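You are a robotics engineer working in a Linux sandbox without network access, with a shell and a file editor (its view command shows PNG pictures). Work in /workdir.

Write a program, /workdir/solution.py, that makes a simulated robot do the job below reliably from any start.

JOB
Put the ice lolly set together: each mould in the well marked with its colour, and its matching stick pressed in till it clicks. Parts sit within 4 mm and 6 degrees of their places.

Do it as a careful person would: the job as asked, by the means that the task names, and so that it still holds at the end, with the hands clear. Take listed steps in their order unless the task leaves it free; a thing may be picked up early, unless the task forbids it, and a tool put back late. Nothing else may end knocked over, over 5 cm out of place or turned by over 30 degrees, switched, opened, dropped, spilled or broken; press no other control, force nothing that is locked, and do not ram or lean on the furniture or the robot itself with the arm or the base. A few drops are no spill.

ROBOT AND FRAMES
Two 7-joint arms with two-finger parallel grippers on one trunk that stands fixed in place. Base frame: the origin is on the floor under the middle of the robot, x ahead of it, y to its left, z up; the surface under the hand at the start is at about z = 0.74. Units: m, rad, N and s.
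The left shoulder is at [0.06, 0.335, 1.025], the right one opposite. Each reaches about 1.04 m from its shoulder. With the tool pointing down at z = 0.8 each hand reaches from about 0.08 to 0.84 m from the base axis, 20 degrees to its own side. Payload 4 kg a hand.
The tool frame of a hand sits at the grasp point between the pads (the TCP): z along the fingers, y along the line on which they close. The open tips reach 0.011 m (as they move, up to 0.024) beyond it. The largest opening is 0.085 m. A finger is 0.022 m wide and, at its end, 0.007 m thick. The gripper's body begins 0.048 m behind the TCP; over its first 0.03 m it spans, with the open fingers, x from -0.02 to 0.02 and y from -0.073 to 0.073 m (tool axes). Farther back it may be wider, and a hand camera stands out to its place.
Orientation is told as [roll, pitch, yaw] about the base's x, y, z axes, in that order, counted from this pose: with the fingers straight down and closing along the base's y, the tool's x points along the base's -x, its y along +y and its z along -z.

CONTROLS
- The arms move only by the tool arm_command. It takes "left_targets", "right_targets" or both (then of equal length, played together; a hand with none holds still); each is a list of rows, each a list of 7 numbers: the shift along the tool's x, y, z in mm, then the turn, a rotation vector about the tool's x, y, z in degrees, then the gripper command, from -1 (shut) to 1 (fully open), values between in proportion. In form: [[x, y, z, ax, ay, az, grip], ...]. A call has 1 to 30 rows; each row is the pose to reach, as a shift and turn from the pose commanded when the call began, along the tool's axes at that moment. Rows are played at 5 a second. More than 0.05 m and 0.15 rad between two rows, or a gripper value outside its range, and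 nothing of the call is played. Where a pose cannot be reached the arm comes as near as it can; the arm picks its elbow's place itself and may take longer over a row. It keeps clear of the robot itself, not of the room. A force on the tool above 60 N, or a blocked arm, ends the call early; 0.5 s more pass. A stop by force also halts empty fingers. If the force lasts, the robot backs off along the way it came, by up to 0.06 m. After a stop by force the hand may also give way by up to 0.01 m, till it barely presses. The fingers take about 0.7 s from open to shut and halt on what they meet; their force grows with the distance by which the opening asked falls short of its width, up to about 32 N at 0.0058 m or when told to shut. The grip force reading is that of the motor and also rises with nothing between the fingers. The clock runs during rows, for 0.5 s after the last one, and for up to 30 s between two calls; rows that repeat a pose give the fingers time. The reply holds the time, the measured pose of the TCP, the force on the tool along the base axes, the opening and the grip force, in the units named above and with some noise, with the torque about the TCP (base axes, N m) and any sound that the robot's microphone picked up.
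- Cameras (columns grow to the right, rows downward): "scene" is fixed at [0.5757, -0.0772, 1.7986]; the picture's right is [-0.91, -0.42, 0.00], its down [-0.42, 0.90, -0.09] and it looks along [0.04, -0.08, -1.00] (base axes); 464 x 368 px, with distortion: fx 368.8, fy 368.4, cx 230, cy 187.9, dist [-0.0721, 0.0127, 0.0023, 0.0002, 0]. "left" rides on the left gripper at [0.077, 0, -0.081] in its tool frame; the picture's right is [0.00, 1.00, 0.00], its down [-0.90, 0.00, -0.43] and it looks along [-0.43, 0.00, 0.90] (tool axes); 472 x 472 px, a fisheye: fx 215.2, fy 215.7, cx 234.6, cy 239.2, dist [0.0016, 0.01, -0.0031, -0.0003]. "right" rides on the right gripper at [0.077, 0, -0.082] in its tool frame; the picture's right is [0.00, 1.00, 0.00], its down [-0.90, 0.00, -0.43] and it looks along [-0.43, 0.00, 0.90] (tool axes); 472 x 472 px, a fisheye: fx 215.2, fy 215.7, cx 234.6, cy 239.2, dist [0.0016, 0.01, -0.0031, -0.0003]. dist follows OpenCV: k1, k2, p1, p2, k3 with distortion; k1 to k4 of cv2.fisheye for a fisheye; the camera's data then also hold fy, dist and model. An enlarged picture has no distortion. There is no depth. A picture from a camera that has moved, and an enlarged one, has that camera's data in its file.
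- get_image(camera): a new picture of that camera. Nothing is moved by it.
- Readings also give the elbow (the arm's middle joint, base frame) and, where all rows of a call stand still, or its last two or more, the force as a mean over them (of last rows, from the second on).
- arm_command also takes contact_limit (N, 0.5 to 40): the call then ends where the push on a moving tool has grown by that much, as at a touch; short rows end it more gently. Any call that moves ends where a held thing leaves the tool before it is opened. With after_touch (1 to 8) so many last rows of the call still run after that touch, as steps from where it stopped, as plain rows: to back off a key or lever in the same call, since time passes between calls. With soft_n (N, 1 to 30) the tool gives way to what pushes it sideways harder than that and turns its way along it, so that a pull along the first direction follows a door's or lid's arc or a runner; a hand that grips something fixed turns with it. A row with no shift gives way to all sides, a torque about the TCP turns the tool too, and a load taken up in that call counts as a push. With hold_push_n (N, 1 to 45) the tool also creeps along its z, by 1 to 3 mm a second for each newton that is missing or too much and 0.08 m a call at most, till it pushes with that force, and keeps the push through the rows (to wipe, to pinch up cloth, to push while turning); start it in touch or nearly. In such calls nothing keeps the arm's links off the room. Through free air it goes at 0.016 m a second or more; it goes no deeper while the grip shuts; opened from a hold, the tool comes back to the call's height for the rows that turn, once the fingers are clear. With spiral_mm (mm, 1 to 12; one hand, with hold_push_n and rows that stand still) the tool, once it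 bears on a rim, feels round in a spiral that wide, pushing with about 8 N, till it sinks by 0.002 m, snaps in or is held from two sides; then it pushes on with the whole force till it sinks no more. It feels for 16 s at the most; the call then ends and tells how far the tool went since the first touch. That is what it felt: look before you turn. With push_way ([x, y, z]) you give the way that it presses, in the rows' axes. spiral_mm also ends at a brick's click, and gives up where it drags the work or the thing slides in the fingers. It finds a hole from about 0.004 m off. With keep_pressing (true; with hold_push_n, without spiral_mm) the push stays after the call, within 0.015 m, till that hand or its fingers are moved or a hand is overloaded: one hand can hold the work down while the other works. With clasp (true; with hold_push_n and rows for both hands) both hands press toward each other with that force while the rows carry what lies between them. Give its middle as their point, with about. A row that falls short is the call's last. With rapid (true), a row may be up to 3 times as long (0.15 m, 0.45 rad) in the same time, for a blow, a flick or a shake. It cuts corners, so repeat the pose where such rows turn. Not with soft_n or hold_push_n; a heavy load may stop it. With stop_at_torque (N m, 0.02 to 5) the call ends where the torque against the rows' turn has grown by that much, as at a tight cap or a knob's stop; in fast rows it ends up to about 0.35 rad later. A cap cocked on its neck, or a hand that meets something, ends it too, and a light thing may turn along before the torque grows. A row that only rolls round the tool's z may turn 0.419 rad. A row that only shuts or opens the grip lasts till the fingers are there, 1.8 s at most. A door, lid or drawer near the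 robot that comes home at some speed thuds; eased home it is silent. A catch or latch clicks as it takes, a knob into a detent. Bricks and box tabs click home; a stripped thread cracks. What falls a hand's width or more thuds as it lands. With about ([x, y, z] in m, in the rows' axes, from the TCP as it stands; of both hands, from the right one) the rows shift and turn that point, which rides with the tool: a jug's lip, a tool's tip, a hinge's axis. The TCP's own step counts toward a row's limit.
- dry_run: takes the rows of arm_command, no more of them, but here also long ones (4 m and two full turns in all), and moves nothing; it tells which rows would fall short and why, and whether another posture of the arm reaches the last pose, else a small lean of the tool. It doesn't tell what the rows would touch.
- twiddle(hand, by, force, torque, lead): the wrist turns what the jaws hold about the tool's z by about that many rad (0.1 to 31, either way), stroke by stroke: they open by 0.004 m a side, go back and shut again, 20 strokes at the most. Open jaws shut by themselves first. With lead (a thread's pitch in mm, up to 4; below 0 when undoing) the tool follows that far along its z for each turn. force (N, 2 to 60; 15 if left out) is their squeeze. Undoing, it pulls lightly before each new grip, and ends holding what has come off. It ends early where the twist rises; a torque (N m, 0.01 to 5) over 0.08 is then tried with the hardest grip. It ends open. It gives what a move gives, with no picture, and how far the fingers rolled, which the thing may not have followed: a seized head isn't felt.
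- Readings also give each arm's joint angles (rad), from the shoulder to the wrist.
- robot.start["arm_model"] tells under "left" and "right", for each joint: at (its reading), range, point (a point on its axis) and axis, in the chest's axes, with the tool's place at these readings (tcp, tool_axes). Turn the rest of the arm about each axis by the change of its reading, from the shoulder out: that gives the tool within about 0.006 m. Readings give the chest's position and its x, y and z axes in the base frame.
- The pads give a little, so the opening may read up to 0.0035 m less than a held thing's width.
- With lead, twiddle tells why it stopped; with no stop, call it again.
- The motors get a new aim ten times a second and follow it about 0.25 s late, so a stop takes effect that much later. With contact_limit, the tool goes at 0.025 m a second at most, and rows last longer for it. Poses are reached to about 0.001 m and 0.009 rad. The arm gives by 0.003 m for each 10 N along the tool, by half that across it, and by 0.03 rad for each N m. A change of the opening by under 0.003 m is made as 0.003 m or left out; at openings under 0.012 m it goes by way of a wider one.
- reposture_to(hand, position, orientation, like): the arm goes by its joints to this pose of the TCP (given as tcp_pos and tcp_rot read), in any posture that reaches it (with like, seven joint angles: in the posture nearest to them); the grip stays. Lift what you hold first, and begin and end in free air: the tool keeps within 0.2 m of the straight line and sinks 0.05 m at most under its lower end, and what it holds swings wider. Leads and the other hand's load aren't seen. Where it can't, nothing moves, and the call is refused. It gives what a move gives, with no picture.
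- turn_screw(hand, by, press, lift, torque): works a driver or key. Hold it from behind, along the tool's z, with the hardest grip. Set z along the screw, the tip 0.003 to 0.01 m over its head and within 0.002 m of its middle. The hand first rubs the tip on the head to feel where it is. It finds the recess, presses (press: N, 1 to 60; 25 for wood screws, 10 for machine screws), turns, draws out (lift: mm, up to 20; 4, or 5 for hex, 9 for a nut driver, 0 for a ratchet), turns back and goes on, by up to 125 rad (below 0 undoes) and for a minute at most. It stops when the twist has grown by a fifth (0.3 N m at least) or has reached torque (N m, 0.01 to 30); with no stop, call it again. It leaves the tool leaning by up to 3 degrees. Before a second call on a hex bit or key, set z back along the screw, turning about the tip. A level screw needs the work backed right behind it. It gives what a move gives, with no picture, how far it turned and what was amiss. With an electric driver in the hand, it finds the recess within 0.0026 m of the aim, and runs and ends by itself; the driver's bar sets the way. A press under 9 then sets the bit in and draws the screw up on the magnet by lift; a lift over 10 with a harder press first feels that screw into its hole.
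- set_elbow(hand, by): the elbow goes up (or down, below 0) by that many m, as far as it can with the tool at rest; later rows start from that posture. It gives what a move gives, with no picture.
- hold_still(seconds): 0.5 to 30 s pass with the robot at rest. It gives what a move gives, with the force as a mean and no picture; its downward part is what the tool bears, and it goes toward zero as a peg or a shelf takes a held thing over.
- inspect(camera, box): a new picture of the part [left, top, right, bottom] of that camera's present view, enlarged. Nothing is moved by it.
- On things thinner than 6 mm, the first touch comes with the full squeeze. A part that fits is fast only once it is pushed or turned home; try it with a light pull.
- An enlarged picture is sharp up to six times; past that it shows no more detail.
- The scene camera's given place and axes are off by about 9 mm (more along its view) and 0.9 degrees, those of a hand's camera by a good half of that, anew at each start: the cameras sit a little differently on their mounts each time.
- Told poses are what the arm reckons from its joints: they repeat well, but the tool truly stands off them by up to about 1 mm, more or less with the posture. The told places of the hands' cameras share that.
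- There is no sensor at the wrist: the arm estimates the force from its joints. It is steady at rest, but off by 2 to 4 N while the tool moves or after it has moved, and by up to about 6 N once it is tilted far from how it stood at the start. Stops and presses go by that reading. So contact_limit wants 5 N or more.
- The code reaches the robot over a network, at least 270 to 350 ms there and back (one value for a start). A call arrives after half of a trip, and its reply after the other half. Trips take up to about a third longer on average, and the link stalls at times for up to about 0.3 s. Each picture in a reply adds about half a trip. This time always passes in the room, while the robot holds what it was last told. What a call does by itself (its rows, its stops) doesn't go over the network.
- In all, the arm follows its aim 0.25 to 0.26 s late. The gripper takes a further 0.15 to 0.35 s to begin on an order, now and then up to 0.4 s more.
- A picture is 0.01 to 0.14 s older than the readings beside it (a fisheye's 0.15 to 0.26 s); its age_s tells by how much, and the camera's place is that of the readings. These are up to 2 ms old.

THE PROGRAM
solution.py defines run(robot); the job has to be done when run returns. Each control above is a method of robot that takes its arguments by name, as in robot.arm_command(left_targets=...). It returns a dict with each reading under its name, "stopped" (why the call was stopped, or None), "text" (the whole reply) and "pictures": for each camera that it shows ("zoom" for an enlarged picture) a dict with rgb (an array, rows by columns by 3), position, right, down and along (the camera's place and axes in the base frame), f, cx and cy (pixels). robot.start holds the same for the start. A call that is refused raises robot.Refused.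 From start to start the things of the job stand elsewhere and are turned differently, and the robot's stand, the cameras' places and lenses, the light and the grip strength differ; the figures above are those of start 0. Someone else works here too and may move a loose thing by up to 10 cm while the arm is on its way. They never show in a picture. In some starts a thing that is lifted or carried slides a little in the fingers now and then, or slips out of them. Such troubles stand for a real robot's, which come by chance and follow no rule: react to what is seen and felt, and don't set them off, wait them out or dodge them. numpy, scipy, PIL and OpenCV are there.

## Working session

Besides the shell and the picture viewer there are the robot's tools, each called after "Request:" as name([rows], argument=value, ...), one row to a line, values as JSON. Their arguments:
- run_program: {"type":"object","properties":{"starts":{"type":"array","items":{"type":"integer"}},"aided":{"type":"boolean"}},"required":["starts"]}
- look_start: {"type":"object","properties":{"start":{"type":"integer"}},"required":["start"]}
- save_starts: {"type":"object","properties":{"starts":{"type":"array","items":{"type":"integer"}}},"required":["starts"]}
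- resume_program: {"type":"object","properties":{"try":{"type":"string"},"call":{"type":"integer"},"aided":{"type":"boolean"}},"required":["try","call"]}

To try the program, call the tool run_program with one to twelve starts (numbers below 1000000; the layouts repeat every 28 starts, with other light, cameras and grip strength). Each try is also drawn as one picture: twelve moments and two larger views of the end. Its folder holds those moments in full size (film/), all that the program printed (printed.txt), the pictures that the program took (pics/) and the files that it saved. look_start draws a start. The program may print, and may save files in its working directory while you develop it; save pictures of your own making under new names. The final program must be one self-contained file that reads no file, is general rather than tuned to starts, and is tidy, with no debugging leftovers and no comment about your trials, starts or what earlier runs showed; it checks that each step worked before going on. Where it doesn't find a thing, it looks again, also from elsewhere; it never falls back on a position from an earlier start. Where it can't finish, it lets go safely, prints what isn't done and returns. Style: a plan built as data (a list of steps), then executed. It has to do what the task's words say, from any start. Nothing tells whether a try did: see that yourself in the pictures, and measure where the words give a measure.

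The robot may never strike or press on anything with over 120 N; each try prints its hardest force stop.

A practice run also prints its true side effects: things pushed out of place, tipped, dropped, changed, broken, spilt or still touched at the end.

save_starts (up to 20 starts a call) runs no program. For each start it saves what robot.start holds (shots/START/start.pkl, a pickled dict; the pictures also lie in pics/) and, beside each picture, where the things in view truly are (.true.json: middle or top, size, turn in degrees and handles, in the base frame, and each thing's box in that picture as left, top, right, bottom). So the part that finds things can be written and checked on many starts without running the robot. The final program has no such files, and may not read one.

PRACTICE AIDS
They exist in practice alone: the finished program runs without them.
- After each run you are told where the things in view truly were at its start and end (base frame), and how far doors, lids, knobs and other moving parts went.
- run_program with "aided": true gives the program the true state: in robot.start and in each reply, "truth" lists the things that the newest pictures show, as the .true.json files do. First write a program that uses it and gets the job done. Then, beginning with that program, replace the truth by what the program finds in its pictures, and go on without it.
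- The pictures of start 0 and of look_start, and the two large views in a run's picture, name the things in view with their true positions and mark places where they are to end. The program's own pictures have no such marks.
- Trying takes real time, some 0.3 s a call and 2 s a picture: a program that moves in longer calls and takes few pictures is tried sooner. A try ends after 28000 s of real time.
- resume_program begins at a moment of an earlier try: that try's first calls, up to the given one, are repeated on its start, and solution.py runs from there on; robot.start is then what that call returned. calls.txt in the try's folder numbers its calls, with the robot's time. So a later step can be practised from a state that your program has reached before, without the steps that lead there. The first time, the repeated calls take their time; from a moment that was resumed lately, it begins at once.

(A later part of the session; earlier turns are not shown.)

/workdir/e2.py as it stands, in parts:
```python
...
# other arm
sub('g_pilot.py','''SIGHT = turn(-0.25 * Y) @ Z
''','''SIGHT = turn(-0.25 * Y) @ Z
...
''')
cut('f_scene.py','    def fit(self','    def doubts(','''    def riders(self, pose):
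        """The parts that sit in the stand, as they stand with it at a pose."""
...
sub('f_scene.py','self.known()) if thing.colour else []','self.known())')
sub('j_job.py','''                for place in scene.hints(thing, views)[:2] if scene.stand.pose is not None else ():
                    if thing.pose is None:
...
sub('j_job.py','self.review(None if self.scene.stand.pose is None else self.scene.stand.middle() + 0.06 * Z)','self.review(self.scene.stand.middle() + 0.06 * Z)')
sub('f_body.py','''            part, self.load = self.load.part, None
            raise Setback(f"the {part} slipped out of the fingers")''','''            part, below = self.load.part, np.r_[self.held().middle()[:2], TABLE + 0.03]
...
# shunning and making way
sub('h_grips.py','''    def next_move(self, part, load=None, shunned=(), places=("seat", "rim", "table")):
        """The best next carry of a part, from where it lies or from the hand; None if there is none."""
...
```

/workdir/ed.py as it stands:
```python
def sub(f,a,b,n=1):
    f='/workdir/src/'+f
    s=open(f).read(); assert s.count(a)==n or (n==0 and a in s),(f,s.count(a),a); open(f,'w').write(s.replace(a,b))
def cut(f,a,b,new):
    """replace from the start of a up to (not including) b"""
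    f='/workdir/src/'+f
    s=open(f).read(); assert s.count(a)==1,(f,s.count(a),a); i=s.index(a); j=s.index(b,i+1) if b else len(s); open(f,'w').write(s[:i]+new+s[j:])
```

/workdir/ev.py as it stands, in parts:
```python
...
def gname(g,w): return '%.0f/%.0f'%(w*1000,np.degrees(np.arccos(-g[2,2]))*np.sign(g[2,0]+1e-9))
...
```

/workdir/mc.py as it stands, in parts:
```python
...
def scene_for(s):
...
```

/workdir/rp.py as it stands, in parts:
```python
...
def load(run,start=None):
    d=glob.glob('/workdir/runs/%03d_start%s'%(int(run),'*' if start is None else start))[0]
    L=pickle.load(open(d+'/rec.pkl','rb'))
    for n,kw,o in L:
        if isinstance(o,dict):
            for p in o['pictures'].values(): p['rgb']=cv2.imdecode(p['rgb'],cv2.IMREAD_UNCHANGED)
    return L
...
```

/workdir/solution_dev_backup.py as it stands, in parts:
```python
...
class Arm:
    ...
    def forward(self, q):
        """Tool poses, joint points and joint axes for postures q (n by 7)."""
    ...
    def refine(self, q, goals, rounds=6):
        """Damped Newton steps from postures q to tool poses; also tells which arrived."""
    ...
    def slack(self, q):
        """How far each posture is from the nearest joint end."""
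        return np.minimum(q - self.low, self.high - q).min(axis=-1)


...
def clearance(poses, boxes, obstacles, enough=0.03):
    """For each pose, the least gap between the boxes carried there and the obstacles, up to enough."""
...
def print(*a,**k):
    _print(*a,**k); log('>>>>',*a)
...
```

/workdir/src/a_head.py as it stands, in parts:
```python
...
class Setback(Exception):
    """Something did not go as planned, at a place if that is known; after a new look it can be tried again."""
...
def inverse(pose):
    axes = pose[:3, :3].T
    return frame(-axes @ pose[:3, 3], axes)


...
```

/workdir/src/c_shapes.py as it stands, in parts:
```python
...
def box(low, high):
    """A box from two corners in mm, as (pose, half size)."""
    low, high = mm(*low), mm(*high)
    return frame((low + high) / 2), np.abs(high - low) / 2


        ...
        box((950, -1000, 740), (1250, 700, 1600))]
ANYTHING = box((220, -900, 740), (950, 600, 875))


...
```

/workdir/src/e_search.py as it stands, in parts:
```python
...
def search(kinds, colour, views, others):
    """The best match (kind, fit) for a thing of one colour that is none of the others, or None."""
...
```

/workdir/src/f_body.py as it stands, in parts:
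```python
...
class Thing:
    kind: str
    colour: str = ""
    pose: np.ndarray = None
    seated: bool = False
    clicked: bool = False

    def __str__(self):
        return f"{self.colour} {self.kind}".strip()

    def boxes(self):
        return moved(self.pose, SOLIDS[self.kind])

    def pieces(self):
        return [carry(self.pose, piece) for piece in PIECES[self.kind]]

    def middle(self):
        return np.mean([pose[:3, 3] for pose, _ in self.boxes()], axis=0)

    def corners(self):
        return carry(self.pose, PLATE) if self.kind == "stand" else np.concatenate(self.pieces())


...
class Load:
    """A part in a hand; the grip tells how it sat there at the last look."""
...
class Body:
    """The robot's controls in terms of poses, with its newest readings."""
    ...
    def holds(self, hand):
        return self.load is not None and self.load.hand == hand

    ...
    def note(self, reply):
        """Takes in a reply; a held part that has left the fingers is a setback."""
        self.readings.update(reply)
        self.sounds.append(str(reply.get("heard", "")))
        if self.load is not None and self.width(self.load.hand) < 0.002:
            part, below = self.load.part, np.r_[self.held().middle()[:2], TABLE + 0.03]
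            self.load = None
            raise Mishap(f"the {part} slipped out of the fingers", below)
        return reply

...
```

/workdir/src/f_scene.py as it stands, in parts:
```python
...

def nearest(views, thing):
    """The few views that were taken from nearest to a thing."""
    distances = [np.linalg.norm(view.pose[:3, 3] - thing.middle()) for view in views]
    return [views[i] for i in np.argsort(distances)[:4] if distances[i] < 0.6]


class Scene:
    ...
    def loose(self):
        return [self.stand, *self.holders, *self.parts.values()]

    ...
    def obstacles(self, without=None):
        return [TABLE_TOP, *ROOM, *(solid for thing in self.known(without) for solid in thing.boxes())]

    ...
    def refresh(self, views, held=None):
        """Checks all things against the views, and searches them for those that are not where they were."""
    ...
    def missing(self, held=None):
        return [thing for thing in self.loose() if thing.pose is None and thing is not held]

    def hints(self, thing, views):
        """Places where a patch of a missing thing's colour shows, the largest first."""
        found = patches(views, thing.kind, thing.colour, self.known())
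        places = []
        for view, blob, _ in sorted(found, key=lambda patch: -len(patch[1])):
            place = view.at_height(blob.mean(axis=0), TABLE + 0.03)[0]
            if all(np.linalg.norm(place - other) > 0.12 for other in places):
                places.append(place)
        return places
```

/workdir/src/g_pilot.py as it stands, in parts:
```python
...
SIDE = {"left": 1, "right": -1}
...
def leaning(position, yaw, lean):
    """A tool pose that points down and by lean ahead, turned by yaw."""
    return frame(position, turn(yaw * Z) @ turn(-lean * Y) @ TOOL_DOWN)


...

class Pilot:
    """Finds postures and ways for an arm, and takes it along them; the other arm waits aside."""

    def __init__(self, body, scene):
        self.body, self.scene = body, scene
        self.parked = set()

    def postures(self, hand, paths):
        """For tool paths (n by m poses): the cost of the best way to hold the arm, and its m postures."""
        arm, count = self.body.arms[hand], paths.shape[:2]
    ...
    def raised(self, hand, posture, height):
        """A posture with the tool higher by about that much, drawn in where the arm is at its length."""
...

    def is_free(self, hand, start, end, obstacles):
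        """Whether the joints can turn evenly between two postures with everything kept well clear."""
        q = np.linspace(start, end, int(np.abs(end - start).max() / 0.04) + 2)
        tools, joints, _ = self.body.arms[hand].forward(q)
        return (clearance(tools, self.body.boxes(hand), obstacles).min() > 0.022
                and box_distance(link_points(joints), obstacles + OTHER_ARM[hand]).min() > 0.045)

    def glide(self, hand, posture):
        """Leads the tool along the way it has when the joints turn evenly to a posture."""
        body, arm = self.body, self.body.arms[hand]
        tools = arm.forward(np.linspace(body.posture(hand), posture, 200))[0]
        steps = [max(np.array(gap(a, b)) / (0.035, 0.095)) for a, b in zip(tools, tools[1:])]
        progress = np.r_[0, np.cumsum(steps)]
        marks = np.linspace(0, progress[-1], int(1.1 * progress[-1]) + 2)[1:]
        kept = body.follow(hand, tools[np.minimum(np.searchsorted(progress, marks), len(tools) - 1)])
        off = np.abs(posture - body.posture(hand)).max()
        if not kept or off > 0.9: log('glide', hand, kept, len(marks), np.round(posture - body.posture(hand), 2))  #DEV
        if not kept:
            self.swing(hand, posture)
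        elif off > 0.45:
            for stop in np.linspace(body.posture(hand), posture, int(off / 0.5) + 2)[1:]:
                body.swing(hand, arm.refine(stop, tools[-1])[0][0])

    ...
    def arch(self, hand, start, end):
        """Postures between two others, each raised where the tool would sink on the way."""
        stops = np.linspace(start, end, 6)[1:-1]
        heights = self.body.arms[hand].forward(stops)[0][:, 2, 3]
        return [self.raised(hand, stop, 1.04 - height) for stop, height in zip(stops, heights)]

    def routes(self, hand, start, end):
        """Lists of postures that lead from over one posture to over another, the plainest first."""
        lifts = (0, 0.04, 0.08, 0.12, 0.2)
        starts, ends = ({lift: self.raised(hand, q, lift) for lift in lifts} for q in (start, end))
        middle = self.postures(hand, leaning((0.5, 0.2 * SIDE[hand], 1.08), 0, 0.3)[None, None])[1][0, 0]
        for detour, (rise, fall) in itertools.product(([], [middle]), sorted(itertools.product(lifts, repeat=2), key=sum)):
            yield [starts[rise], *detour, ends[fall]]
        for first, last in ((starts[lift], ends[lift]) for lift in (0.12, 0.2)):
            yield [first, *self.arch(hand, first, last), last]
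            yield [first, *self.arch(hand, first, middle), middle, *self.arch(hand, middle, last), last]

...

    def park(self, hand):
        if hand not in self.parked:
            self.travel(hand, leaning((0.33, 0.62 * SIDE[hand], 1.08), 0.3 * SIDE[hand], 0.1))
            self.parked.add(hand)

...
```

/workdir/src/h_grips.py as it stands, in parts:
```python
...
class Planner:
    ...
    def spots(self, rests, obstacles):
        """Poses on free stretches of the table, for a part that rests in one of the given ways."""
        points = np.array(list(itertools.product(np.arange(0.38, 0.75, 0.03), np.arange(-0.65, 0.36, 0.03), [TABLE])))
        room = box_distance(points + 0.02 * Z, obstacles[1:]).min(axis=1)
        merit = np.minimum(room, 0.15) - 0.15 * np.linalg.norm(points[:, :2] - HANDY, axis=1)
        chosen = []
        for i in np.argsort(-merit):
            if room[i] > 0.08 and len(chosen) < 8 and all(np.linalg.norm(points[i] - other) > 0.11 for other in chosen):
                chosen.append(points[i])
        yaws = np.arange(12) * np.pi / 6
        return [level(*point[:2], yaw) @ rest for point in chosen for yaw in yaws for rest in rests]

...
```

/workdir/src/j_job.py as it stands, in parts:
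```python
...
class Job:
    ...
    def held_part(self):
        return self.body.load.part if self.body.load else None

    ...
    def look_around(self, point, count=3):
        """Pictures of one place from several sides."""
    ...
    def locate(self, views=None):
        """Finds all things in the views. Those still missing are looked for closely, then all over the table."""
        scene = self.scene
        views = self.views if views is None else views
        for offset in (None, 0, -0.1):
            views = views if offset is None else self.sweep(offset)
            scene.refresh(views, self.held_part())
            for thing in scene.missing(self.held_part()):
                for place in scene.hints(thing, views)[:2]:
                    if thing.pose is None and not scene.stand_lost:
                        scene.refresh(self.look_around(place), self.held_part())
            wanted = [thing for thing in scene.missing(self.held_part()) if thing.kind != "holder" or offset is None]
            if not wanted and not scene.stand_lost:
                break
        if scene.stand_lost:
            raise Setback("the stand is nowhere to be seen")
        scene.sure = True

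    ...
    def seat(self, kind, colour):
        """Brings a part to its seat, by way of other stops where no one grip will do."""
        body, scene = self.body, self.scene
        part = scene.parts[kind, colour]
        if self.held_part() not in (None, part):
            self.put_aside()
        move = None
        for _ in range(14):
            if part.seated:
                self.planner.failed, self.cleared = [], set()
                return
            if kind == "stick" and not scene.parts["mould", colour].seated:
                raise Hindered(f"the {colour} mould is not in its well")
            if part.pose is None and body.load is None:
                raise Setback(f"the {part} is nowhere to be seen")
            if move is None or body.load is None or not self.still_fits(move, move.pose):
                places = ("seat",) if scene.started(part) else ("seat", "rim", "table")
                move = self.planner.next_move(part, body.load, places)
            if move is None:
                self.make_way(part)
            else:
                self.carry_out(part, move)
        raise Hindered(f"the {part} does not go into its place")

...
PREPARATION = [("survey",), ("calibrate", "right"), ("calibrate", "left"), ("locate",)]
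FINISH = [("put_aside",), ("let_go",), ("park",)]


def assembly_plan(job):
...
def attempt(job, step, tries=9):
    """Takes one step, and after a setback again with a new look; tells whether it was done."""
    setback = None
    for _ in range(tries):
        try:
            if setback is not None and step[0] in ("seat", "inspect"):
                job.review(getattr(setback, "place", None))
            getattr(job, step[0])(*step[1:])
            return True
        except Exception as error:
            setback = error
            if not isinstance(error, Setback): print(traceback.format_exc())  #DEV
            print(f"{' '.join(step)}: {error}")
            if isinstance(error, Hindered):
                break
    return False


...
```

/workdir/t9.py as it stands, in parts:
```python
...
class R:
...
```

```bash
cd /workdir && cp -r src src_018 && python3 - <<'E'
from ed import *
sub('g_pilot.py','''class Pilot:
''','''def filled_in(postures, step):
    """The postures passed as the joints turn evenly from each of some postures to the next."""
    pairs = zip(postures, postures[1:])
    return np.concatenate([np.linspace(a, b, int(np.abs(b - a).max() / step) + 2) for a, b in pairs])


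def legs(*postures):
    return list(zip(postures, postures[1:]))


class Pilot:
''')
cut('g_pilot.py','    def is_free(','        return (clearance(tools','''    def is_free(self, hand, leg, obstacles):
        """Whether the arm can pass through some postures with everything kept well clear."""
        tools, joints, _ = self.body.arms[hand].forward(filled_in(leg, 0.04))
''')
cut('g_pilot.py','    def glide(','        steps = [max(','''    def glide(self, hand, leg):
        """Leads the tool along the way it has as the arm passes through some postures, and ends in the last."""
        body, arm, posture = self.body, self.body.arms[hand], leg[-1]
        tools = arm.forward(filled_in(leg, 0.01))[0]
''')
cut('g_pilot.py','    def routes(','    def park(','''    def straight(self, hand, start, end):
        """Postures from one to another that keep the tool on a straight line; None where the arm has none."""
        arm = self.body.arms[hand]
        stops = np.linspace(start, end, 9)
        tools = arm.forward(stops)[0]
        tools[:, :3, 3] = np.linspace(tools[0, :3, 3], tools[-1, :3, 3], len(stops))
        leg, arrived = arm.refine(stops, tools, 12)
        usable = arrived & (arm.slack(leg) > 0.05) & (leg[:, 3] > 0.2) & (np.abs(leg[:, 5]) > 0.15)
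        return leg if usable[1:-1].all() and np.abs(leg - stops).max() < 0.9 else None

    def routes(self, hand, start, end):
        """Lists of legs that lead from over one posture to over another, the plainest first.

        A part is carried straight and low, so that it stays on the table if it falls."""
        lifts = (0, 0.04, 0.08, 0.12, 0.2)
        starts, ends = ({lift: self.raised(hand, q, lift) for lift in lifts} for q in (start, end))
        pairs = [(starts[rise], ends[fall]) for rise, fall in sorted(itertools.product(lifts, repeat=2), key=sum)]
        for first, last in pairs if self.body.holds(hand) else ():
            leg = self.straight(hand, first, last)
            if leg is not None:
                yield [leg]
        middle = self.postures(hand, leaning((0.5, 0.2 * SIDE[hand], 1.08), 0, 0.3)[None, None])[1][0, 0]
        for detour, (first, last) in itertools.product(([], [middle]), pairs):
            yield legs(first, *detour, last)
        for first, last in ((starts[lift], ends[lift]) for lift in (0.12, 0.2)):
            yield legs(first, *self.arch(hand, first, last), last)
            yield legs(first, *self.arch(hand, first, middle), middle, *self.arch(hand, middle, last), last)

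    def travel(self, hand, goal, posture=None):
        """Takes the tool to a pose: straight up as far as needed, over, and straight down."""
        body, arm = self.body, self.body.arms[hand]
        if posture is None:
            cost, postures = self.postures(hand, goal[None, None])
            if not np.isfinite(cost[0]):
                raise Setback(f"a pose is out of the {hand} arm's reach")
            posture = postures[0, 0]
        start, end = body.posture(hand), arm.refine(posture, goal)[0][0]
        known = self.scene.obstacles()
        worlds = [known + [ANYTHING]]
        if self.scene.sure:
            worlds = [known] if body.holds(hand) else [*worlds, known]
        way = next((way for obstacles in worlds for way in self.routes(hand, start, end)
                    if all(self.is_free(hand, leg, obstacles) for leg in way)), None)
        if way is None:
            raise Setback(f"there is no free way for the {hand} arm")
        if len(way) > 1 or body.holds(hand): log('travel', len(way), len(way[0]), arm.forward(np.array([start, way[0][0], way[-1][-1], end]))[0][:, 2, 3])  #DEV
        self.parked.discard(hand)
        if not np.allclose(way[0][0], start):
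            body.go(hand, arm.forward(way[0][0])[0][0])
        for leg in way:
            self.glide(hand, leg)
        body.go(hand, goal)

''')
E
cat > t17.py <<'E'
"""heights of the recorded carries for several worlds"""
from mc import *
Rs=pickle.load(open('v/carries.pkl','rb'))
def prep(r):
    s,key,h,g,q0,q1,place,st=r
    sc=scene_for(s); b=Body(R(s)); pi=Pilot(b,sc)
    for k,(P,seated) in st.items(): sc.parts[k].pose,sc.parts[k].seated=P,seated
    p=sc.parts[key]; p.pose=None; b.load=Load(h,p,g); b.readings[h+'_width']=g.width
    return sc,b,pi
def track(b,h,g,qs):
    T=b.arms[h].forward(filled_in(qs,0.03))[0]
    w=np.array([max(np.array(gap(a,c))/(0.035,0.095)) for a,c in zip(T,T[1:])])+1e-9
    M=T@inverse(g.grasp); c=M[:,:3,3]-(0.04 if g.width>0.04 else 0.01)*M[:,:3,2]
    return c[1:],w*0.2
def one(r):
    s,key,h,g,q0,q1,place,st=r; sc,b,pi=prep(r); out=[]
    known=sc.obstacles(); txt=''
    for top in (875,810,None):
        t0=time.process_time()
        ws=[known] if top is None else [known+[box((220,-900,740),(950,600,top))],known]
        way=next((way for ob in ws for way in pi.routes(h,q0,q1) if all(pi.is_free(h,l,ob) for l in way)),None)
        if way is None: out.append([np.nan]*7); continue
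        c,w=track(b,h,g,[q0,*(q for l in way for q in l),q1]); early=np.cumsum(w)<6
        out.append([np.average(c[:,2],weights=w),np.average(c[early,2],weights=w[early]),c[:,2].max(),w.sum(),c[:,0].min()-min(c[0,0],c[-1,0]),time.process_time()-t0,len(way[0])==9])
    if c[:,0].min()<0.3 or c[:,2].max()>1.04 or len(way[0])!=9: txt='L%d %s %s %s %s from %s to %s lo %s hi %s n%d/%d dq %s'%(s,key,h,gname(g),place,c[0].round(2),c[-1].round(2),c.min(0).round(2),c.max(0).round(2),len(way),len(way[0]),(q1-q0).round(1))
    return key[0],out,txt
if __name__=='__main__':
    O=Pool(2).map(one,Rs,4)
    for k in RESTS:
        A=np.array([o for kk,o,_ in O if kk==k]); print(k,len(A),'mean z, early z, max z, dur, xdip, cpu, straight')
        for i in range(3): print('  ',np.nanmean(A[:,i],0).round(3),'p90',np.nanpercentile(A[:,i],90,axis=0).round(3),'minxdip %.3f'%np.nanmin(A[:,i,4]),'none',np.isnan(A[:,i,0]).sum())
    T=[t for _,_,t in O if t]; print(len(T)); print('\n'.join(T[:30]))
E
time python3 t17.py
```

```text
mould 168 mean z, early z, max z, dur, xdip, cpu, straight
   [ 0.968  0.966  0.99   5.378 -0.001  0.097  1.   ] p90 [ 0.994  0.988  1.014 11.566 -0.     0.131  1.   ] minxdip -0.008 none 0
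   [ 0.92   0.918  0.941  4.717 -0.     0.056  1.   ] p90 [ 0.939  0.937  0.974 10.758  0.     0.07   1.   ] minxdip -0.002 none 0
   [ 0.912  0.908  0.951  4.603 -0.     0.05   1.   ] p90 [ 0.939  0.937  0.984 10.549  0.     0.065  1.   ] minxdip -0.002 none 0
stick 269 mean z, early z, max z, dur, xdip, cpu, straight
   [ 0.939  0.937  0.97   6.626 -0.004  0.119  0.97 ] p90 [ 0.962  0.957  0.986  9.163 -0.     0.145  1.   ] minxdip -0.347 none 0
   [ 0.893  0.89   0.933  6.025 -0.003  0.071  0.981] p90 [0.929 0.924 1.009 8.58  0.    0.099 1.   ] minxdip -0.202 none 0
   [ 0.881  0.876  0.935  5.862 -0.003  0.06   0.981] p90 [0.928 0.921 1.014 8.442 0.    0.087 1.   ] minxdip -0.202 none 0
18
L2 ('stick', 'orange') right 28/-50 seat from [0.7  0.25 0.81] to [ 0.68 -0.01  0.93] lo [ 0.48 -0.2   0.81] hi [0.74 0.25 1.04] n2/2 dq [-0.9 -0.2 -0.  -0.2 -2.1  0.5  0.4]
L2 ('stick', 'red') right 28/-50 seat from [ 0.83 -0.35  0.83] to [ 0.6  -0.03  0.93] lo [ 0.6  -0.35  0.83] hi [ 0.83 -0.03  1.05] n1/2 dq [-0.4 -0.5 -0.1  0.5 -1.9 -0.2  0.6]
L5 ('stick', 'red') right 28/-50 seat from [ 0.53 -0.36  0.82] to [ 0.58 -0.03  0.93] lo [ 0.52 -0.36  0.82] hi [ 0.59 -0.03  1.05] n1/9 dq [ 1.3 -0.5 -0.2  0.5  1.9 -0.2 -1.3]
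L6 ('stick', 'yellow') right 28/-50 seat from [0.46 0.21 0.82] to [ 0.72 -0.05  0.93] lo [ 0.28 -0.05  0.82] hi [0.74 0.21 1.13] n1/2 dq [-0.8 -0.3 -1.3 -0.3  3.6 -0.5 -1.1]
L8 ('stick', 'green') left 28/-50 seat from [ 0.69 -0.36  0.81] to [ 0.59 -0.02  0.93] lo [ 0.59 -0.36  0.81] hi [ 0.69 -0.02  1.05] n1/9 dq [-0.3 -0.6 -0.2  0.8 -0.3  0.4  2.9]
L9 ('stick', 'red') right 28/-50 seat from [ 0.66 -0.05  0.83] to [ 0.46 -0.26  0.93] lo [ 0.46 -0.26  0.83] hi [ 0.66 -0.05  1.05] n1/9 dq [-1.7 -0.6 -0.4  0.6 -2.3 -0.5  1.4]
L12 ('stick', 'green') right 28/-58 seat from [ 0.5  -0.47  0.81] to [ 0.64 -0.12  0.93] lo [ 0.5  -0.47  0.81] hi [ 0.64 -0.12  1.05] n1/9 dq [-0.4 -0.3 -1.   0.5  1.6 -0.3  3.3]
L13 ('stick', 'blue') left 28/-50 seat from [ 0.65 -0.15  0.82] to [ 0.5  -0.39  0.93] lo [ 0.5  -0.39  0.82] hi [ 0.65 -0.15  1.05] n1/9 dq [ 1.  -0.1 -0.  -0.4  2.1  0.3 -0.2]
L14 ('stick', 'red') right 28/-50 seat from [ 0.58 -0.45  0.82] to [ 0.61 -0.1   0.93] lo [ 0.56 -0.45  0.82] hi [ 0.62 -0.1   1.05] n1/9 dq [ 1.1 -0.5 -0.1 -0.2  4.5  0.   3.7]
L16 ('stick', 'orange') right 28/-50 seat from [ 0.65 -0.    0.82] to [ 0.41 -0.2   0.93] lo [ 0.41 -0.2   0.82] hi [ 0.65 -0.    1.05] n1/9 dq [-0.2 -0.9  0.4  1.  -0.4  0.1 -2.8]
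L16 ('stick', 'red') left 28/-50 rim from [ 0.53 -0.01  0.82] to [ 0.35 -0.18  0.94] lo [ 0.35 -0.18  0.82] hi [ 0.53 -0.01  1.06] n1/9 dq [ 1.2 -0.4 -0.2  0.1  2.6  0.4 -1.4]
L17 ('stick', 'orange') left 28/-66 seat from [0.55 0.17 0.83] to [ 0.46 -0.07  0.93] lo [ 0.46 -0.07  0.83] hi [0.57 0.19 1.06] n1/9 dq [-0.1 -0.3  0.4 -0.1 -3.8 -0.7  2.1]
L20 ('stick', 'orange') right 28/-50 seat from [0.54 0.01 0.83] to [ 0.56 -0.25  0.93] lo [ 0.52 -0.25  0.83] hi [0.56 0.01 1.05] n1/9 dq [-1.7 -0.3 -0.3 -0.  -1.8 -0.1  1.4]
L22 ('stick', 'red') left 28/-50 seat from [ 0.37 -0.3   0.82] to [ 0.64 -0.2   0.93] lo [ 0.37 -0.3   0.82] hi [ 0.65 -0.2   1.13] n1/9 dq [ 0.4 -0.2 -0.  -0.3  2.1  0.4 -0.5]
L22 ('stick', 'green') right 28/-50 seat from [ 0.65 -0.64  0.8 ] to [ 0.56 -0.2   0.93] lo [ 0.56 -0.64  0.8 ] hi [ 0.66 -0.2   1.05] n1/9 dq [-0.1 -0.6 -1.7  0.2  4.4 -0.5 -1.5]
L25 ('stick', 'red') right 28/-50 seat from [ 0.63 -0.31  0.83] to [ 0.55 -0.02  0.93] lo [ 0.54 -0.31  0.83] hi [ 0.64 -0.02  1.05] n1/9 dq [ 1.2 -0.5 -0.1 -0.2  4.3  0.4  3.6]
L26 ('stick', 'purple') left 28/-50 rim from [0.8  0.13 0.82] to [ 0.78 -0.1   0.94] lo [ 0.58 -0.13  0.82] hi [0.8  0.14 1.06] n1/2 dq [ 0.3  0.1 -0.9 -1.   3.5  0.3 -0.7]
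L27 ('stick', 'purple') right 28/-50 seat from [ 0.74 -0.04  0.89] to [ 0.73 -0.04  0.93] lo [ 0.7  -0.05  0.88] hi [ 0.74 -0.03  1.  ] n1/2 dq [-0.7 -0.2 -0.   0.2 -1.8 -0.4 -2.9]
real	1m3.716s
user	1m59.906s
sys	0m3.814s
```

```bash
cd /workdir && python3 - <<'E'
from ed import *
sub('c_shapes.py','''ANYTHING = box((220, -900, 740), (950, 600, 875))
''','''# Room for whatever may stand on the table, and for whatever may lie there.
ANYTHING = box((220, -900, 740), (950, 600, 875))
ANYTHING_LOW = box((220, -900, 740), (950, 600, 810))
''')
sub('g_pilot.py','''            worlds = [known] if body.holds(hand) else [*worlds, known]
''','''            worlds = [known + [ANYTHING_LOW if body.holds(hand) else ANYTHING], known]
''')
sub('h_grips.py','np.arange(0.38, 0.75, 0.03)','np.arange(0.41, 0.75, 0.03)')
sub('f_body.py','''        self.sounds.append(str(reply.get("heard", "")))
''','''        self.sounds.append(str(reply.get("heard", "")))
        if self.load is not None and "left the tool" in str(reply.get("stopped")):
            self.readings.update(self.robot.hold_still(seconds=1), stopped=reply["stopped"])
''')
sub('f_body.py','''    clicked: bool = False
''','''    clicked: bool = False
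    vain_searches: int = 0
''')
sub('f_scene.py','''    def hints(self''','''    def sought(self, held=None):
        """The missing things that are still worth a search."""
        return [thing for thing in self.missing(held) if thing.vain_searches < SEARCHES]

    def hints(self''')
sub('f_scene.py','''def nearest(''','''SEARCHES = 3


def nearest(''')
cut('j_job.py','''            for thing in scene.missing(self.held_part()):''','''        if scene.stand_lost:''','''            for thing in scene.sought(self.held_part()):
                for place in scene.hints(thing, views)[:2]:
                    if thing.pose is None and not scene.stand_lost:
                        scene.refresh(self.look_around(place), self.held_part())
            wanted = [thing for thing in scene.sought(self.held_part()) if thing.kind != "holder" or offset is None]
            if not wanted and not scene.stand_lost:
                break
        for thing in scene.loose():
            thing.vain_searches = thing.vain_searches + 1 if thing in scene.missing(self.held_part()) else 0
''')
sub('j_job.py','''                raise Setback(f"the {part} is nowhere to be seen")
''','''                raise (Setback if part in scene.sought() else Hindered)(f"the {part} is nowhere to be seen")
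''')
sub('j_job.py','''FINISH = [("put_aside",), ("let_go",), ("park",)]
''','''FINISH = [("put_aside",), ("let_go",), ("park",)]
TIME_LIMIT = 5000
''')
sub('j_job.py','''    for _ in range(tries):
        try:
''','''    for _ in range(tries):
        if job.body.readings["t"] > TIME_LIMIT and step not in FINISH:
            break
        try:
''')
E
cat src/d_view.py src/e_fit.py
```

```text
# ---------------------------------------------------------------- pictures

HUES = {"red": (-15, 13), "orange": (13, 30.5), "wood": (30.5, 42), "yellow": (42, 62),
        "green": (95, 155), "blue": (200, 235), "purple": (255, 300)}
PAINT = {name: i + 1 for i, name in enumerate(HUES)}
GREY, UNSURE = 0, len(HUES) + 1


def grey_balance(rgb, guess=None):
    """Channel gains that make the table top grey."""
    pixels = cv2.blur(rgb.astype(np.float32), (5, 5))[::4, ::4].reshape(-1, 3)
    pixels = pixels[(pixels.min(axis=1) > 55) & (pixels.max(axis=1) < 235)]
    tint = np.ones(3) if guess is None else guess
    shares = pixels / pixels.mean(axis=1, keepdims=True)
    for width in (0.2, 0.1, 0.04) if guess is None else (0.04,):
        near = shares[np.abs(shares - tint).max(axis=1) < width]
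        if len(near) > 300:
            tint = np.median(near, axis=0)
    return tint


def camera_pose(picture):
    axes = np.array([picture["right"], picture["down"], picture["along"]], float).T
    return frame(picture["position"], turn(turn_vector(axes)))


class View:
    """One picture with its camera, and each pixel sorted by colour."""

    def __init__(self, picture, camera, tint, mount=np.eye(4)):
        self.camera = camera
        self.told = camera_pose(picture)
        self.pose = self.told @ mount
        self.focus = np.array([picture["f"], picture.get("fy", picture["f"])])
        self.middle = np.array([picture["cx"], picture["cy"]])
        self.model, self.dist = picture.get("model"), picture.get("dist")
        self.blinds = []
        self.rgb = picture["rgb"].astype(np.float32) / grey_balance(picture["rgb"], tint).astype(np.float32)
        hue, saturation, value = cv2.split(cv2.cvtColor(cv2.GaussianBlur(self.rgb, (0, 0), 0.8), cv2.COLOR_RGB2HSV))
        hue = (hue + 40) % 360 - 40
        self.value = value
        self.paint = np.where((saturation < 0.17) & (value > 50), GREY, UNSURE).astype(np.uint8)
        self.tone = np.zeros_like(self.paint)
        for name, (low, high) in HUES.items():
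            self.tone[(saturation * value > 6) & (hue >= low) & (hue < high)] = PAINT[name]
        coloured = (self.tone > 0) & (saturation > np.where(hue < 70, 0.39, 0.27)) & (saturation * value > 9)
        self.paint[coloured] = self.tone[coloured]
        self.saturation = saturation

    def project(self, points, pose=None):
        pose = self.pose if pose is None else pose
        local = (points - pose[:3, 3]) @ pose[:3, :3]
        if self.model == "fisheye":
            radius = np.maximum(np.hypot(local[..., 0], local[..., 1]), 1e-9)
            angle = np.arctan2(radius, local[..., 2])
            bent = angle * np.polyval([*self.dist[::-1], 1], np.minimum(angle, 1.3) ** 2)
            return local[..., :2] * (bent / radius)[..., None] * self.focus + self.middle
        flat = local[..., :2] / np.maximum(local[..., 2:], 1e-4)
        if self.dist is not None:
            k1, k2, p1, p2, k3 = self.dist
            x, y = flat[..., 0], flat[..., 1]
            r2 = np.minimum(x * x + y * y, 1.6)
            gain = 1 + r2 * (k1 + r2 * (k2 + r2 * k3))
            flat = np.stack([x * gain + 2 * p1 * x * y + p2 * (r2 + 2 * x * x),
                             y * gain + 2 * p2 * x * y + p1 * (r2 + 2 * y * y)], axis=-1)
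        return flat * self.focus + self.middle

    def rays(self, pixels):
        flat = (np.asarray(pixels, float).reshape(-1, 2) - self.middle) / self.focus
        if self.model == "fisheye":
            bent = np.linalg.norm(flat, axis=1, keepdims=True)
            angle = bent
            for _ in range(4):
                angle = bent / np.polyval([*self.dist[::-1], 1], np.minimum(angle, 1.3) ** 2)
            local = np.c_[unit(flat) * np.sin(angle), np.cos(angle)]
        else:
            if self.dist is not None:
                flat = cv2.undistortPoints(flat[:, None], np.eye(3), np.array(self.dist, float))[:, 0]
            local = unit(np.c_[flat, np.ones(len(flat))])
        return local @ self.pose[:3, :3].T

    def at_height(self, pixels, height):
        rays = self.rays(pixels)
        return self.pose[:3, 3] + rays * (height - self.pose[2, 3]) / np.minimum(rays[:, 2:], -1e-3)

    def inside(self, pixels, border=1):
        size = np.array(self.paint.shape[::-1])
        fits = np.all((pixels >= border) & (pixels <= size - 1 - border), axis=-1)
        if self.model == "fisheye":
            fits &= np.linalg.norm(pixels - self.middle, axis=-1) < size[0] / 2 - 4 - border
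        return fits

    def index(self, pixels):
        spots = np.clip(np.rint(pixels), 0, np.array(self.paint.shape[::-1]) - 1).astype(int)
        return spots[..., 1], spots[..., 0]

    def paint_at(self, pixels):
        return np.where(self.inside(pixels), self.paint[self.index(pixels)], UNSURE)

    def strength(self, colour, pixels):
        index = self.index(pixels)
        return np.where(self.tone[index] == PAINT[colour], self.saturation[index], 0)

    def scale_at(self, point):
        """Pixels to a metre at a point."""
        return self.focus[0] / np.linalg.norm(point - self.pose[:3, 3])

    def covered_by(self, pieces):
        """The pixels that some convex pieces cover, with a little rim."""
        mask = np.zeros_like(self.paint)
        for piece in pieces:
            corners = cv2.convexHull(np.rint(np.clip(self.project(piece), -2000, 2000)).astype(np.int32))
            cv2.fillConvexPoly(mask, corners, 1)
            cv2.polylines(mask, [corners], True, 1, int(3 + 0.002 * self.scale_at(piece[0])))
        return mask > 0

    def blobs(self, colour, least=12, without=()):
        """The pixel lists of the patches of one colour, but for what some convex pieces account for."""
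        mask = cv2.medianBlur(((self.paint == PAINT[colour]) & ~self.covered_by(without)).astype(np.uint8), 3)
        count, index, stats, _ = cv2.connectedComponentsWithStats(mask)
        return [np.argwhere(index == i)[:, ::-1].astype(float) for i in range(1, count) if stats[i, 4] >= least]


def hidden(eye, points, boxes, margin=0.0):
    """Which points lie behind or inside one of the boxes (pose, half size), seen from the eye."""
    if not boxes:
        return np.zeros(len(points), bool)
    poses, halves = stacked(boxes)
    halves = halves[:, None] + margin
    start = (eye - poses[:, None, :3, 3]) @ poses[:, :3, :3]
    way = (points - eye) @ poses[:, :3, :3]
    way[np.abs(way) < 1e-9] = 1e-9
    one, other = (-halves - start) / way, (halves - start) / way
    enter, leave = np.minimum(one, other).max(axis=2), np.maximum(one, other).min(axis=2)
    return ((enter < leave) & (enter < 1) & (enter > 0)).any(axis=0)


def outline(pieces, eye, spacing, twins=()):
    """Points on the silhouette of convex pieces, and the outward direction at each.

    Twins are other pieces of the same colour, against which no edge shows."""
    ahead = unit(np.mean([piece.mean(axis=0) for piece in pieces], axis=0) - eye)
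    across = unit(np.cross(ahead, X if abs(ahead[0]) < 0.8 else Y))
    axes = np.array([across, np.cross(ahead, across), ahead])

    def flatten(points):
        local = (points - eye) @ axes.T
        return local[:, :2] / np.maximum(local[:, 2:], 1e-3)

    rims = []
    for piece in [*pieces, *twins]:
        rims.append(piece[cv2.convexHull(flatten(piece).astype(np.float32), returnPoints=False)[:, 0]])
    points, outward, owner = [], [], []
    for i, rim in enumerate(rims[:len(pieces)]):
        sides = np.roll(rim, -1, axis=0) - rim
        normals = np.cross(sides, unit(rim - eye))
        lengths = np.linalg.norm(normals, axis=1)
        ends = np.cumsum(lengths)
        marks = np.arange(spacing / 2, ends[-1], spacing)
        side = np.searchsorted(ends, marks)
        points.append(rim[side] + sides[side] * (1 - (ends[side] - marks) / lengths[side])[:, None])
        outward.append(unit(normals[side]))
        owner.append(np.full(len(side), i))
    points, outward, owner = np.concatenate(points), np.concatenate(outward), np.concatenate(owner)
    free = np.ones(len(points), bool)
    probes = flatten(points + 0.0012 * outward)
    for i, rim in enumerate(rims):
        corners = flatten(rim)
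        sides, offsets = np.roll(corners, -1, axis=0) - corners, probes[:, None] - corners
        covered = (sides[:, 0] * offsets[..., 1] - sides[:, 1] * offsets[..., 0] > 0).all(axis=1)
        free &= ~covered | (owner == i)
    return points[free], outward[free]


def find_edges(view, colour, points, outward, reach):
    """Where the colour really ends near each outline point: which were found, image normals, pixels."""
    pixels = view.project(points)
    normals = unit(view.project(points + 1e-4 * outward) - pixels)
    steps = np.arange(-np.ceil(reach) - 3, np.ceil(reach) + 4)
    own = view.strength(colour, pixels[:, None] + steps[:, None] * normals[:, None])
    before, after = (own[:, :-5] + own[:, 1:-4]) / 2, (own[:, 4:-1] + own[:, 5:]) / 2
    half = (before + after) / 2
    ends = (before > 0.16) & (after < 0.45 * before) & (own[:, 2:-3] >= half) & (own[:, 3:-2] < half)
    places = steps[2:-3] + 0.5
    rough = pixels + places[np.argmin(np.where(ends, np.abs(places), 1e9), axis=1)][:, None] * normals
    fine = np.arange(-3.5, 3.01, 0.5)
    spots = (rough[:, None] + fine[:, None] * normals[:, None]).astype(np.float32)
    profile = cv2.remap(view.rgb, spots[..., 0], spots[..., 1], cv2.INTER_LINEAR)
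    profile -= 0.85 * profile.mean(axis=2, keepdims=True)
    inner, outer = profile[:, :2].mean(axis=1), profile[:, -2:].mean(axis=1)
    contrast = np.maximum(np.sum((inner - outer) ** 2, axis=1), 1e-6)
    share = np.einsum("nsc,nc->ns", profile - outer[:, None], inner - outer) / contrast[:, None]
    edge = fine[0] - 0.25 + 0.5 * np.clip(2 * share - 0.5, 0, 1).sum(axis=1)
    found = ends.any(axis=1) & (contrast > 100) & view.inside(rough, 4)
    return found, normals, rough + edge[:, None] * normals


SWELL = 0.0003
STRETCH = 0.008


@dataclass
class Fit:
    """A pose and the length of its outline in sight, with the shares of that on edges and on bare ground."""
    pose: np.ndarray
    seen: float
    agree: float
    bare: float

    def holds(self, agree=0.6, seen=0.06):
        return self.agree >= agree and self.seen >= seen

    def fails(self):
        return self.seen > 0.1 and (self.agree < 0.35 or self.bare > 0.12 and self.agree < 0.75)


def fit_pose(shapes, views, guess, spread, reach, others=(), axes=np.eye(3), screens=None):
    """Draws the pose of shapes (colour: convex pieces) to the edges in the views.

    Spread tells how far it may shift along and turn about the axes. Other things may be in the way,
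    and for each colour some further boxes, the screens.
    The whole outline may look a little swollen or shrunk, which is the seventh unknown."""
    pose, swell, basis = guess.copy(), 0.0, block_diag(axes, axes, 1)
    prior = basis @ np.diag(1 / np.r_[spread, SWELL] ** 2) @ basis.T
    blinds = [solid for thing in others for solid in thing.boxes()]
    twins = {colour: [piece for thing in others if thing.colour == colour for piece in thing.pieces()]
             for colour in shapes}
    for width in [reach, reach, 0.6 * reach, 0.35 * reach, min(0.002, reach), 0.0012, 0.0012]:
        normal, pull, seen, good, bare = np.zeros((7, 7)), np.zeros(7), 1e-9, 0.0, 0.0
        for view, (colour, pieces) in itertools.product(views, shapes.items()):
            eye, scale = view.pose[:3, 3], view.scale_at(pose[:3, 3])
            spacing, pixels = max(0.002, 2 / scale), max(width * scale, 2.0)
            points, outward = outline([carry(pose, piece) for piece in pieces], eye, spacing, twins[colour])
            covers = [*view.blinds, *blinds, *(screens[colour] if screens else ())]
            clear = view.inside(view.project(points), 5) & ~hidden(eye, points, covers)
            points, outward = points[clear], outward[clear]
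            if len(points) == 0:
                continue
            found, normals, edges = find_edges(view, colour, points, outward, pixels)
            here = view.project(points)
            miss = np.sum(normals * (here - edges), axis=1) + swell * scale
            slope = np.stack([np.sum(normals * (view.project(points + 1e-5 * a) - here), axis=1)
                              for a in (X, Y, Z)], axis=1) / 1e-5
            jacobian = np.c_[slope, np.cross(points - pose[:3, 3], slope), np.full(len(points), scale)]
            weight = found / (1 + (miss / (0.4 * pixels)) ** 2) / (0.8 + 0.0003 * scale) ** 2 * spacing / STRETCH
            normal += jacobian.T @ (jacobian * weight[:, None])
            pull += jacobian.T @ (weight * miss)
            matched = found & (np.abs(miss) < max(1.2, 0.001 * scale))
            within = view.paint_at(here - 2 * normals)
            seen += spacing * np.sum(matched | np.isin(within, (GREY, UNSURE, PAINT[colour])))
            good += spacing * np.sum(matched)
            bare += spacing * np.sum(~matched & (within == GREY))
        away = np.r_[pose[:3, 3] - guess[:3, 3], turn_vector(pose[:3, :3] @ guess[:3, :3].T), swell]
        step = -np.linalg.solve(normal + prior + 1e-3 * np.diag(np.diag(normal)), pull + prior @ away)
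        pose, swell = frame(pose[:3, 3] + step[:3], turn(step[3:6]) @ pose[:3, :3]), swell + step[6]
    return Fit(pose, seen, good / seen, bare / seen)
```

```bash
cd /workdir && cat src/e_pattern.py src/e_search.py
```

```text
# ---------------------------------------------------------------- finding the stand and the leaflet

PLATE = np.array([mm(x, y, 40) for x in (-109, -37.5, 37.5, 109) for y in (-55, -30, 3, 36, 59)]
                 + [mm(x, 59, 40) for x in (-75, 0, 75)])
PART_PAINTS = [PAINT[colour] for colour in COLOURS]


def pattern_poses(view, sites):
    """Level poses that lay two neighbouring sites on two colour patches of the view."""
    centres = [blob.mean(axis=0) for colour in COLOURS for blob in view.blobs(colour, 6)]
    poses = []
    for one, other in itertools.combinations(sites, 2) if centres else ():
        step = other - one
        if np.linalg.norm(step) > 0.105:
            continue
        first, second = view.at_height(centres, TABLE + one[2]), view.at_height(centres, TABLE + other[2])
        steps = second - first[:, None]
        for a, b in np.argwhere(np.abs(np.linalg.norm(steps, axis=2) / np.linalg.norm(step) - 1) < 0.09):
            axes = turn((np.arctan2(steps[a, b, 1], steps[a, b, 0]) - np.arctan2(step[1], step[0])) * Z)
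            poses.append(frame((first[a] + second[b] - axes @ (one + other)) / 2, axes))
    return np.reshape(poses, (-1, 4, 4))


def pixels_of(view, poses, points):
    """Where points (any shape by 3) that ride on each of the poses appear in the view."""
    placed = np.reshape(points, (-1, 3)) @ poses[:, :3, :3].transpose(0, 2, 1) + poses[:, None, :3, 3]
    return view.project(placed).reshape(len(poses), *np.shape(points)[:-1], 2)


def find_stand(views):
    """The pose of the empty stand and the colour at each well, or None."""
    best, found = 0, None
    for view in views:
        poses = pattern_poses(view, LABELS)
        paints = view.paint_at(pixels_of(view, poses, LABELS[:, None] + np.outer([-0.012, 0, 0.012], X)))
        paints = np.where((paints == paints[..., :1]).all(axis=2), paints[..., 0], UNSURE)
        plate = pixels_of(view, poses, PLATE)
        white = np.where(view.paint_at(plate) == GREY, view.value[view.index(plate)], 0)
        wells = view.value[view.index(pixels_of(view, poses, WELLS))]
        for i in np.flatnonzero(np.all([(paints == paint).any(axis=1) for paint in PART_PAINTS], axis=0)):
            brightest = np.percentile(white[i], 80) + 1
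            plain = np.mean(white[i] > 0.88 * brightest)
            score = 4 * plain - np.mean(wells[i] > 0.92 * brightest)
            if score > best and plain > 0.8:
                best, found = score, (poses[i], [COLOURS[PART_PAINTS.index(paint)] for paint in paints[i]])
    return found


def track_stand(views, pose, spots):
    """The stand's likeliest pose round an earlier one, from spots on it (colour: points) that show their colour."""
    maps = [(view, points, cv2.distanceTransform(np.uint8(view.paint != PAINT[colour]), cv2.DIST_L2, 3))
            for view in views for colour, points in spots.items()]
    for count, step, turns, angle, blur in ((13, 0.01, 18, np.pi / 18, 0.015), (5, 0.002, 6, 0.02, 0.005)):
        shifts = np.array(list(itertools.product(np.arange(-count, count + 1) * step, repeat=2)))
        axes = many_turns(Z, np.arange(-turns, turns) * angle)
        poses = np.tile(pose, (len(shifts), len(axes), 1, 1))
        poses[..., :2, 3] += shifts[:, None]
        poses[..., :3, :3] = axes @ pose[:3, :3]
        poses, score = poses.reshape(-1, 4, 4), 0
        for view, points, distances in maps:
            pixels = pixels_of(view, poses, points)
            near = np.maximum(0, 1 - distances[view.index(pixels)] / view.scale_at(pose[:3, 3]) / blur)
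            score = score + np.mean(near * view.inside(pixels), axis=1)
        pose = poses[np.argmax(score)]
    return pose


def find_leaflet(views, colours):
    """The leaflet's pose, from its picture of the six wells, or None."""
    poses = np.concatenate([pattern_poses(view, PATCHES) for view in views])
    poses = poses[poses[:, 0, 1] > 0.8]
    spots = PATCHES[:, None] + np.outer([-0.011, 0, 0.011], X)
    wanted = np.array([PAINT[colour] for colour in colours])[:, None]
    shares = np.array([(view.paint_at(pixels_of(view, poses, spots)) == wanted).mean(axis=(1, 2)) for view in views])
    if len(poses) == 0 or shares.max() < 0.7:
        return None
    scores = (shares ** 2).sum(axis=0)
    mean = poses[scores > 0.75 * scores.max()].mean(axis=0)
    return level(*mean[:2, 3], heading(mean))


def quad_middles(corners):
    """The centres of area of four-sided figures (n by 4 by 2), and their areas."""
    following = np.roll(corners, -1, axis=1)
    cross = corners[..., 0] * following[..., 1] - corners[..., 1] * following[..., 0]
    total = cross.sum(axis=1)
    return np.sum((corners + following) * cross[..., None], axis=1) / (3 * total[:, None]), np.abs(total) / 2


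def whole_labels(view, stand, colours):
    """The labels that a view shows whole: their corners on the stand, and their middle pixels."""
    labels, middles = [], []
    for site, colour in zip(LABELS, colours):
        corners, place = view.project(carry(stand, LABEL + site)), carry(stand, site)
        area = quad_middles(corners[None])[1][0]
        for blob in view.blobs(colour) if area > 60 and view.inside(corners).all() else ():
            spots = view.at_height(blob, place[2]) - place
            near = np.linalg.norm(spots.mean(axis=0)) < 0.03
            convex = len(blob) > 0.97 * cv2.contourArea(cv2.convexHull(blob.astype(np.float32)))
            if near and convex and 0.55 < len(blob) / area < 1.45 and np.ptp(spots @ stand[:3, 0]) > 0.0345:
                labels.append(LABEL + site)
                middles.append(blob.mean(axis=0))
    return np.array(labels), np.array(middles)


def find_mount(views, stand, colours):
    """How a camera sits on its hand, from its views of the stand's labels, and the stand's pose with it.

    Returns None if the views are too few or don't agree."""
    sightings = [(view, *whole_labels(view, stand, colours)) for view in views]
    sightings = [sighting for sighting in sightings if len(sighting[1]) >= 3]
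    if len(sightings) < 3:
        return None
    spread = np.r_[[0.008] * 3, [0.015] * 3, 0.03, 0.03, 0.001, 0.001, 0.001, 0.1,
                   ([0.0004] * 3 + [0.001] * 3) * len(sightings)]

    def misses(x):
        placed, result = stand @ nudge(x[6:12]), []
        for (view, labels, middles), sway in zip(sightings, x[12:].reshape(-1, 6)):
            corners = view.project(carry(placed, labels), view.told @ nudge(sway) @ nudge(x[:6]))
            result.append((quad_middles(corners)[0] - middles).ravel())
        return np.concatenate(result)

    x = np.zeros(len(spread))
    weights = np.ones_like(misses(x))
    for _ in range(4):
        x = least_squares(lambda x: np.r_[weights * misses(x * spread), x], x).x
        weights = 1 / np.hypot(0.2, 0.7 * misses(x * spread))
    x *= spread
    return (nudge(x[:6]), stand @ nudge(x[6:12])) if np.median(np.abs(misses(x))) < 0.6 else None


# ---------------------------------------------------------------- finding parts and holders

COMPASS = np.array([[np.cos(angle), np.sin(angle)] for angle in np.arange(16) * np.pi / 8])
PATCH_AREAS = {"mould": (2e-4, 7e-3), "stick": (2e-4, 7e-3), "holder": (3e-3, 3e-2)}
LOOSE = (0.02, 0.02, 0.02, 0.4, 0.4, 0.4)
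LYING = (0.015, 0.015, 0.0015, 0.04, 0.04, 0.25)
FLAT = (0.02, 0.02, 0.001, 0.002, 0.002, 0.2)
SEATED = (0.0025, 0.0025, 0.0008, 0.008, 0.008, 0.03)


def orientations(kind):
    """The ways in which a thing of this kind may be turned, its usual ones more closely spaced."""
    yaws = many_turns(Z, np.arange(36) * np.pi / 18)
    if kind == "holder":
        return yaws[:18]
    steps = np.arange(160) + 0.5
    tilts = many_turns(Z, 2.39996 * steps) @ many_turns(X, np.arccos(1 - steps / 80))
    any_way = (tilts[:, None] @ many_turns(Z, np.arange(8) * np.pi / 8)).reshape(-1, 3, 3)
    return np.concatenate([*(yaws @ rest[:3, :3] for rest in RESTS[kind]), any_way])


def twin_gap(a, b):
    """Distance and angle between two poses of a thing that looks the same after half a turn."""
    return min(gap(a, b), gap(a, b @ HALF_TURN), key=lambda both: both[1])


def over_table(point):
    return 0.2 < point[0] < 1.0 and -0.98 < point[1] < 0.68 and TABLE - 0.008 < point[2] < TABLE + 0.17


def patches(views, kind, colour, others):
    """The colour patches (view, pixels, sight line) that may be such a thing and are none of the others."""
    known = [piece for thing in others if thing.colour == colour for piece in thing.pieces()]
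    printed = [solid for thing in others if thing.kind == "leaflet" for solid in thing.boxes()]
    labels = [label for thing in others if thing.kind == "stand" for label in carry(thing.pose, LABELS)]
    least, most = PATCH_AREAS[kind]
    result = []
    for view in views:
        for blob in view.blobs(colour, without=known):
            middle = (blob.min(axis=0) + blob.max(axis=0)) / 2
            point = view.at_height(middle, TABLE + 0.04)[0]
            if (over_table(point) and least < len(blob) / view.scale_at(point) ** 2 < most
                    and not hidden(view.pose[:3, 3], point[None], printed)[0]
                    and all(np.linalg.norm(point - label) > 0.008 for label in labels)):
                result.append((view, blob, view.rays(middle)[0]))
    return result


def meetings(found):
    """Points where the sight lines of patches from several views meet, each with its patches, best first."""
    eyes, rays = np.array([view.pose[:3, 3] for view, _, _ in found]), np.array([ray for _, _, ray in found])
    across = np.eye(3) - rays[:, :, None] * rays[:, None]
    result = []
    for pair in map(list, itertools.combinations(range(len(found)), 2)):
        if abs(rays[pair[0]] @ rays[pair[1]]) > 0.99 or np.linalg.norm(eyes[pair[0]] - eyes[pair[1]]) < 0.03:
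            continue
        point = np.linalg.solve(across[pair].sum(axis=0), np.einsum("nij,nj->i", across[pair], eyes[pair]))
        misses = np.linalg.norm(np.einsum("nij,nj->ni", across, point - eyes), axis=1)
        if over_table(point) and misses[pair].max() < 0.016:
            members = np.flatnonzero(misses < 0.022)
            result.append((np.sum(0.03 - misses[members]), point, [found[i] for i in members]))
    distinct = []
    for _, point, members in sorted(result, key=lambda entry: -entry[0]):
        if all(np.linalg.norm(point - other) > 0.035 for other, _ in distinct):
            distinct.append((point, sorted(members, key=lambda patch: -len(patch[1]))[:4]))
    return distinct


def likely_poses(kind, point, members, count=4):
    """The poses near a point whose extents match those of the patches best, each with its mean miss."""
    corners = np.concatenate(PIECES[kind])
    middle = (corners.min(axis=0) + corners.max(axis=0)) / 2
    turns = orientations(kind)
    placed = (corners[ConvexHull(corners).vertices] - middle) @ turns.transpose(0, 2, 1) + point
    slopes, misses = [], []
    for view, blob, _ in members:
        scale = view.scale_at(point)
        slopes.append(COMPASS @ (view.project(point + 1e-3 * np.eye(3)) - view.project(point)).T / 1e-3 / scale)
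        misses.append(((blob @ COMPASS.T).max(axis=0) - (view.project(placed) @ COMPASS.T).max(axis=1)) / scale)
    slopes, misses = np.vstack(slopes), np.hstack(misses)
    weights = np.ones_like(misses)
    for _ in range(4):
        normal = np.einsum("hm,mi,mj->hij", weights, slopes, slopes) + 1e-3 * np.eye(3)
        shifts = np.linalg.solve(normal, ((weights * misses) @ slopes)[..., None])[..., 0]
        left = np.abs(misses - shifts @ slopes.T)
        weights = 1 / (1 + (left / 0.003) ** 2)
    sunk = np.maximum(0, TABLE - 0.004 - placed[..., 2].min(axis=1) - shifts[:, 2])
    costs = np.minimum(left, 0.008).mean(axis=1) + 0.2 * sunk
    chosen = []
    for i in np.argsort(costs)[:80]:
        pose = frame(point + shifts[i] - turns[i] @ middle, turns[i])
        if len(chosen) < count and all(twin_gap(pose, other)[1] > 0.4 for _, other in chosen):
            chosen.append((costs[i], pose))
    return chosen


def search(kinds, colour, views, others):
    """The best match (kind, fit) for a thing of one colour that is none of the others, or None."""
    found = patches(views, kinds[0], colour, others)
    best = None
    for point, members in meetings(found)[:6] if found else ():
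        guesses = [(cost, kind, pose) for kind in kinds for cost, pose in likely_poses(kind, point, members)]
        for cost, kind, pose in sorted(guesses, key=lambda guess: guess[0]):
            if cost > 0.006:
                break
            if kind == "holder":
                pose[2, 3] = TABLE
            fit = fit_pose({colour: PIECES[kind]}, [view for view, _, _ in members], pose,
                           FLAT if kind == "holder" else LOOSE, 0.008, others)
            above = min(carry(fit.pose, piece)[:, 2].min() for piece in PIECES[kind]) > TABLE - 0.005
            needed = best[1].agree if best else 0.45 if kind == "holder" else 0.62
            if above and fit.holds(needed, 0.2) and not fit.fails():
                best = kind, fit
                if fit.agree > 0.9:
                    return best
    return best
```

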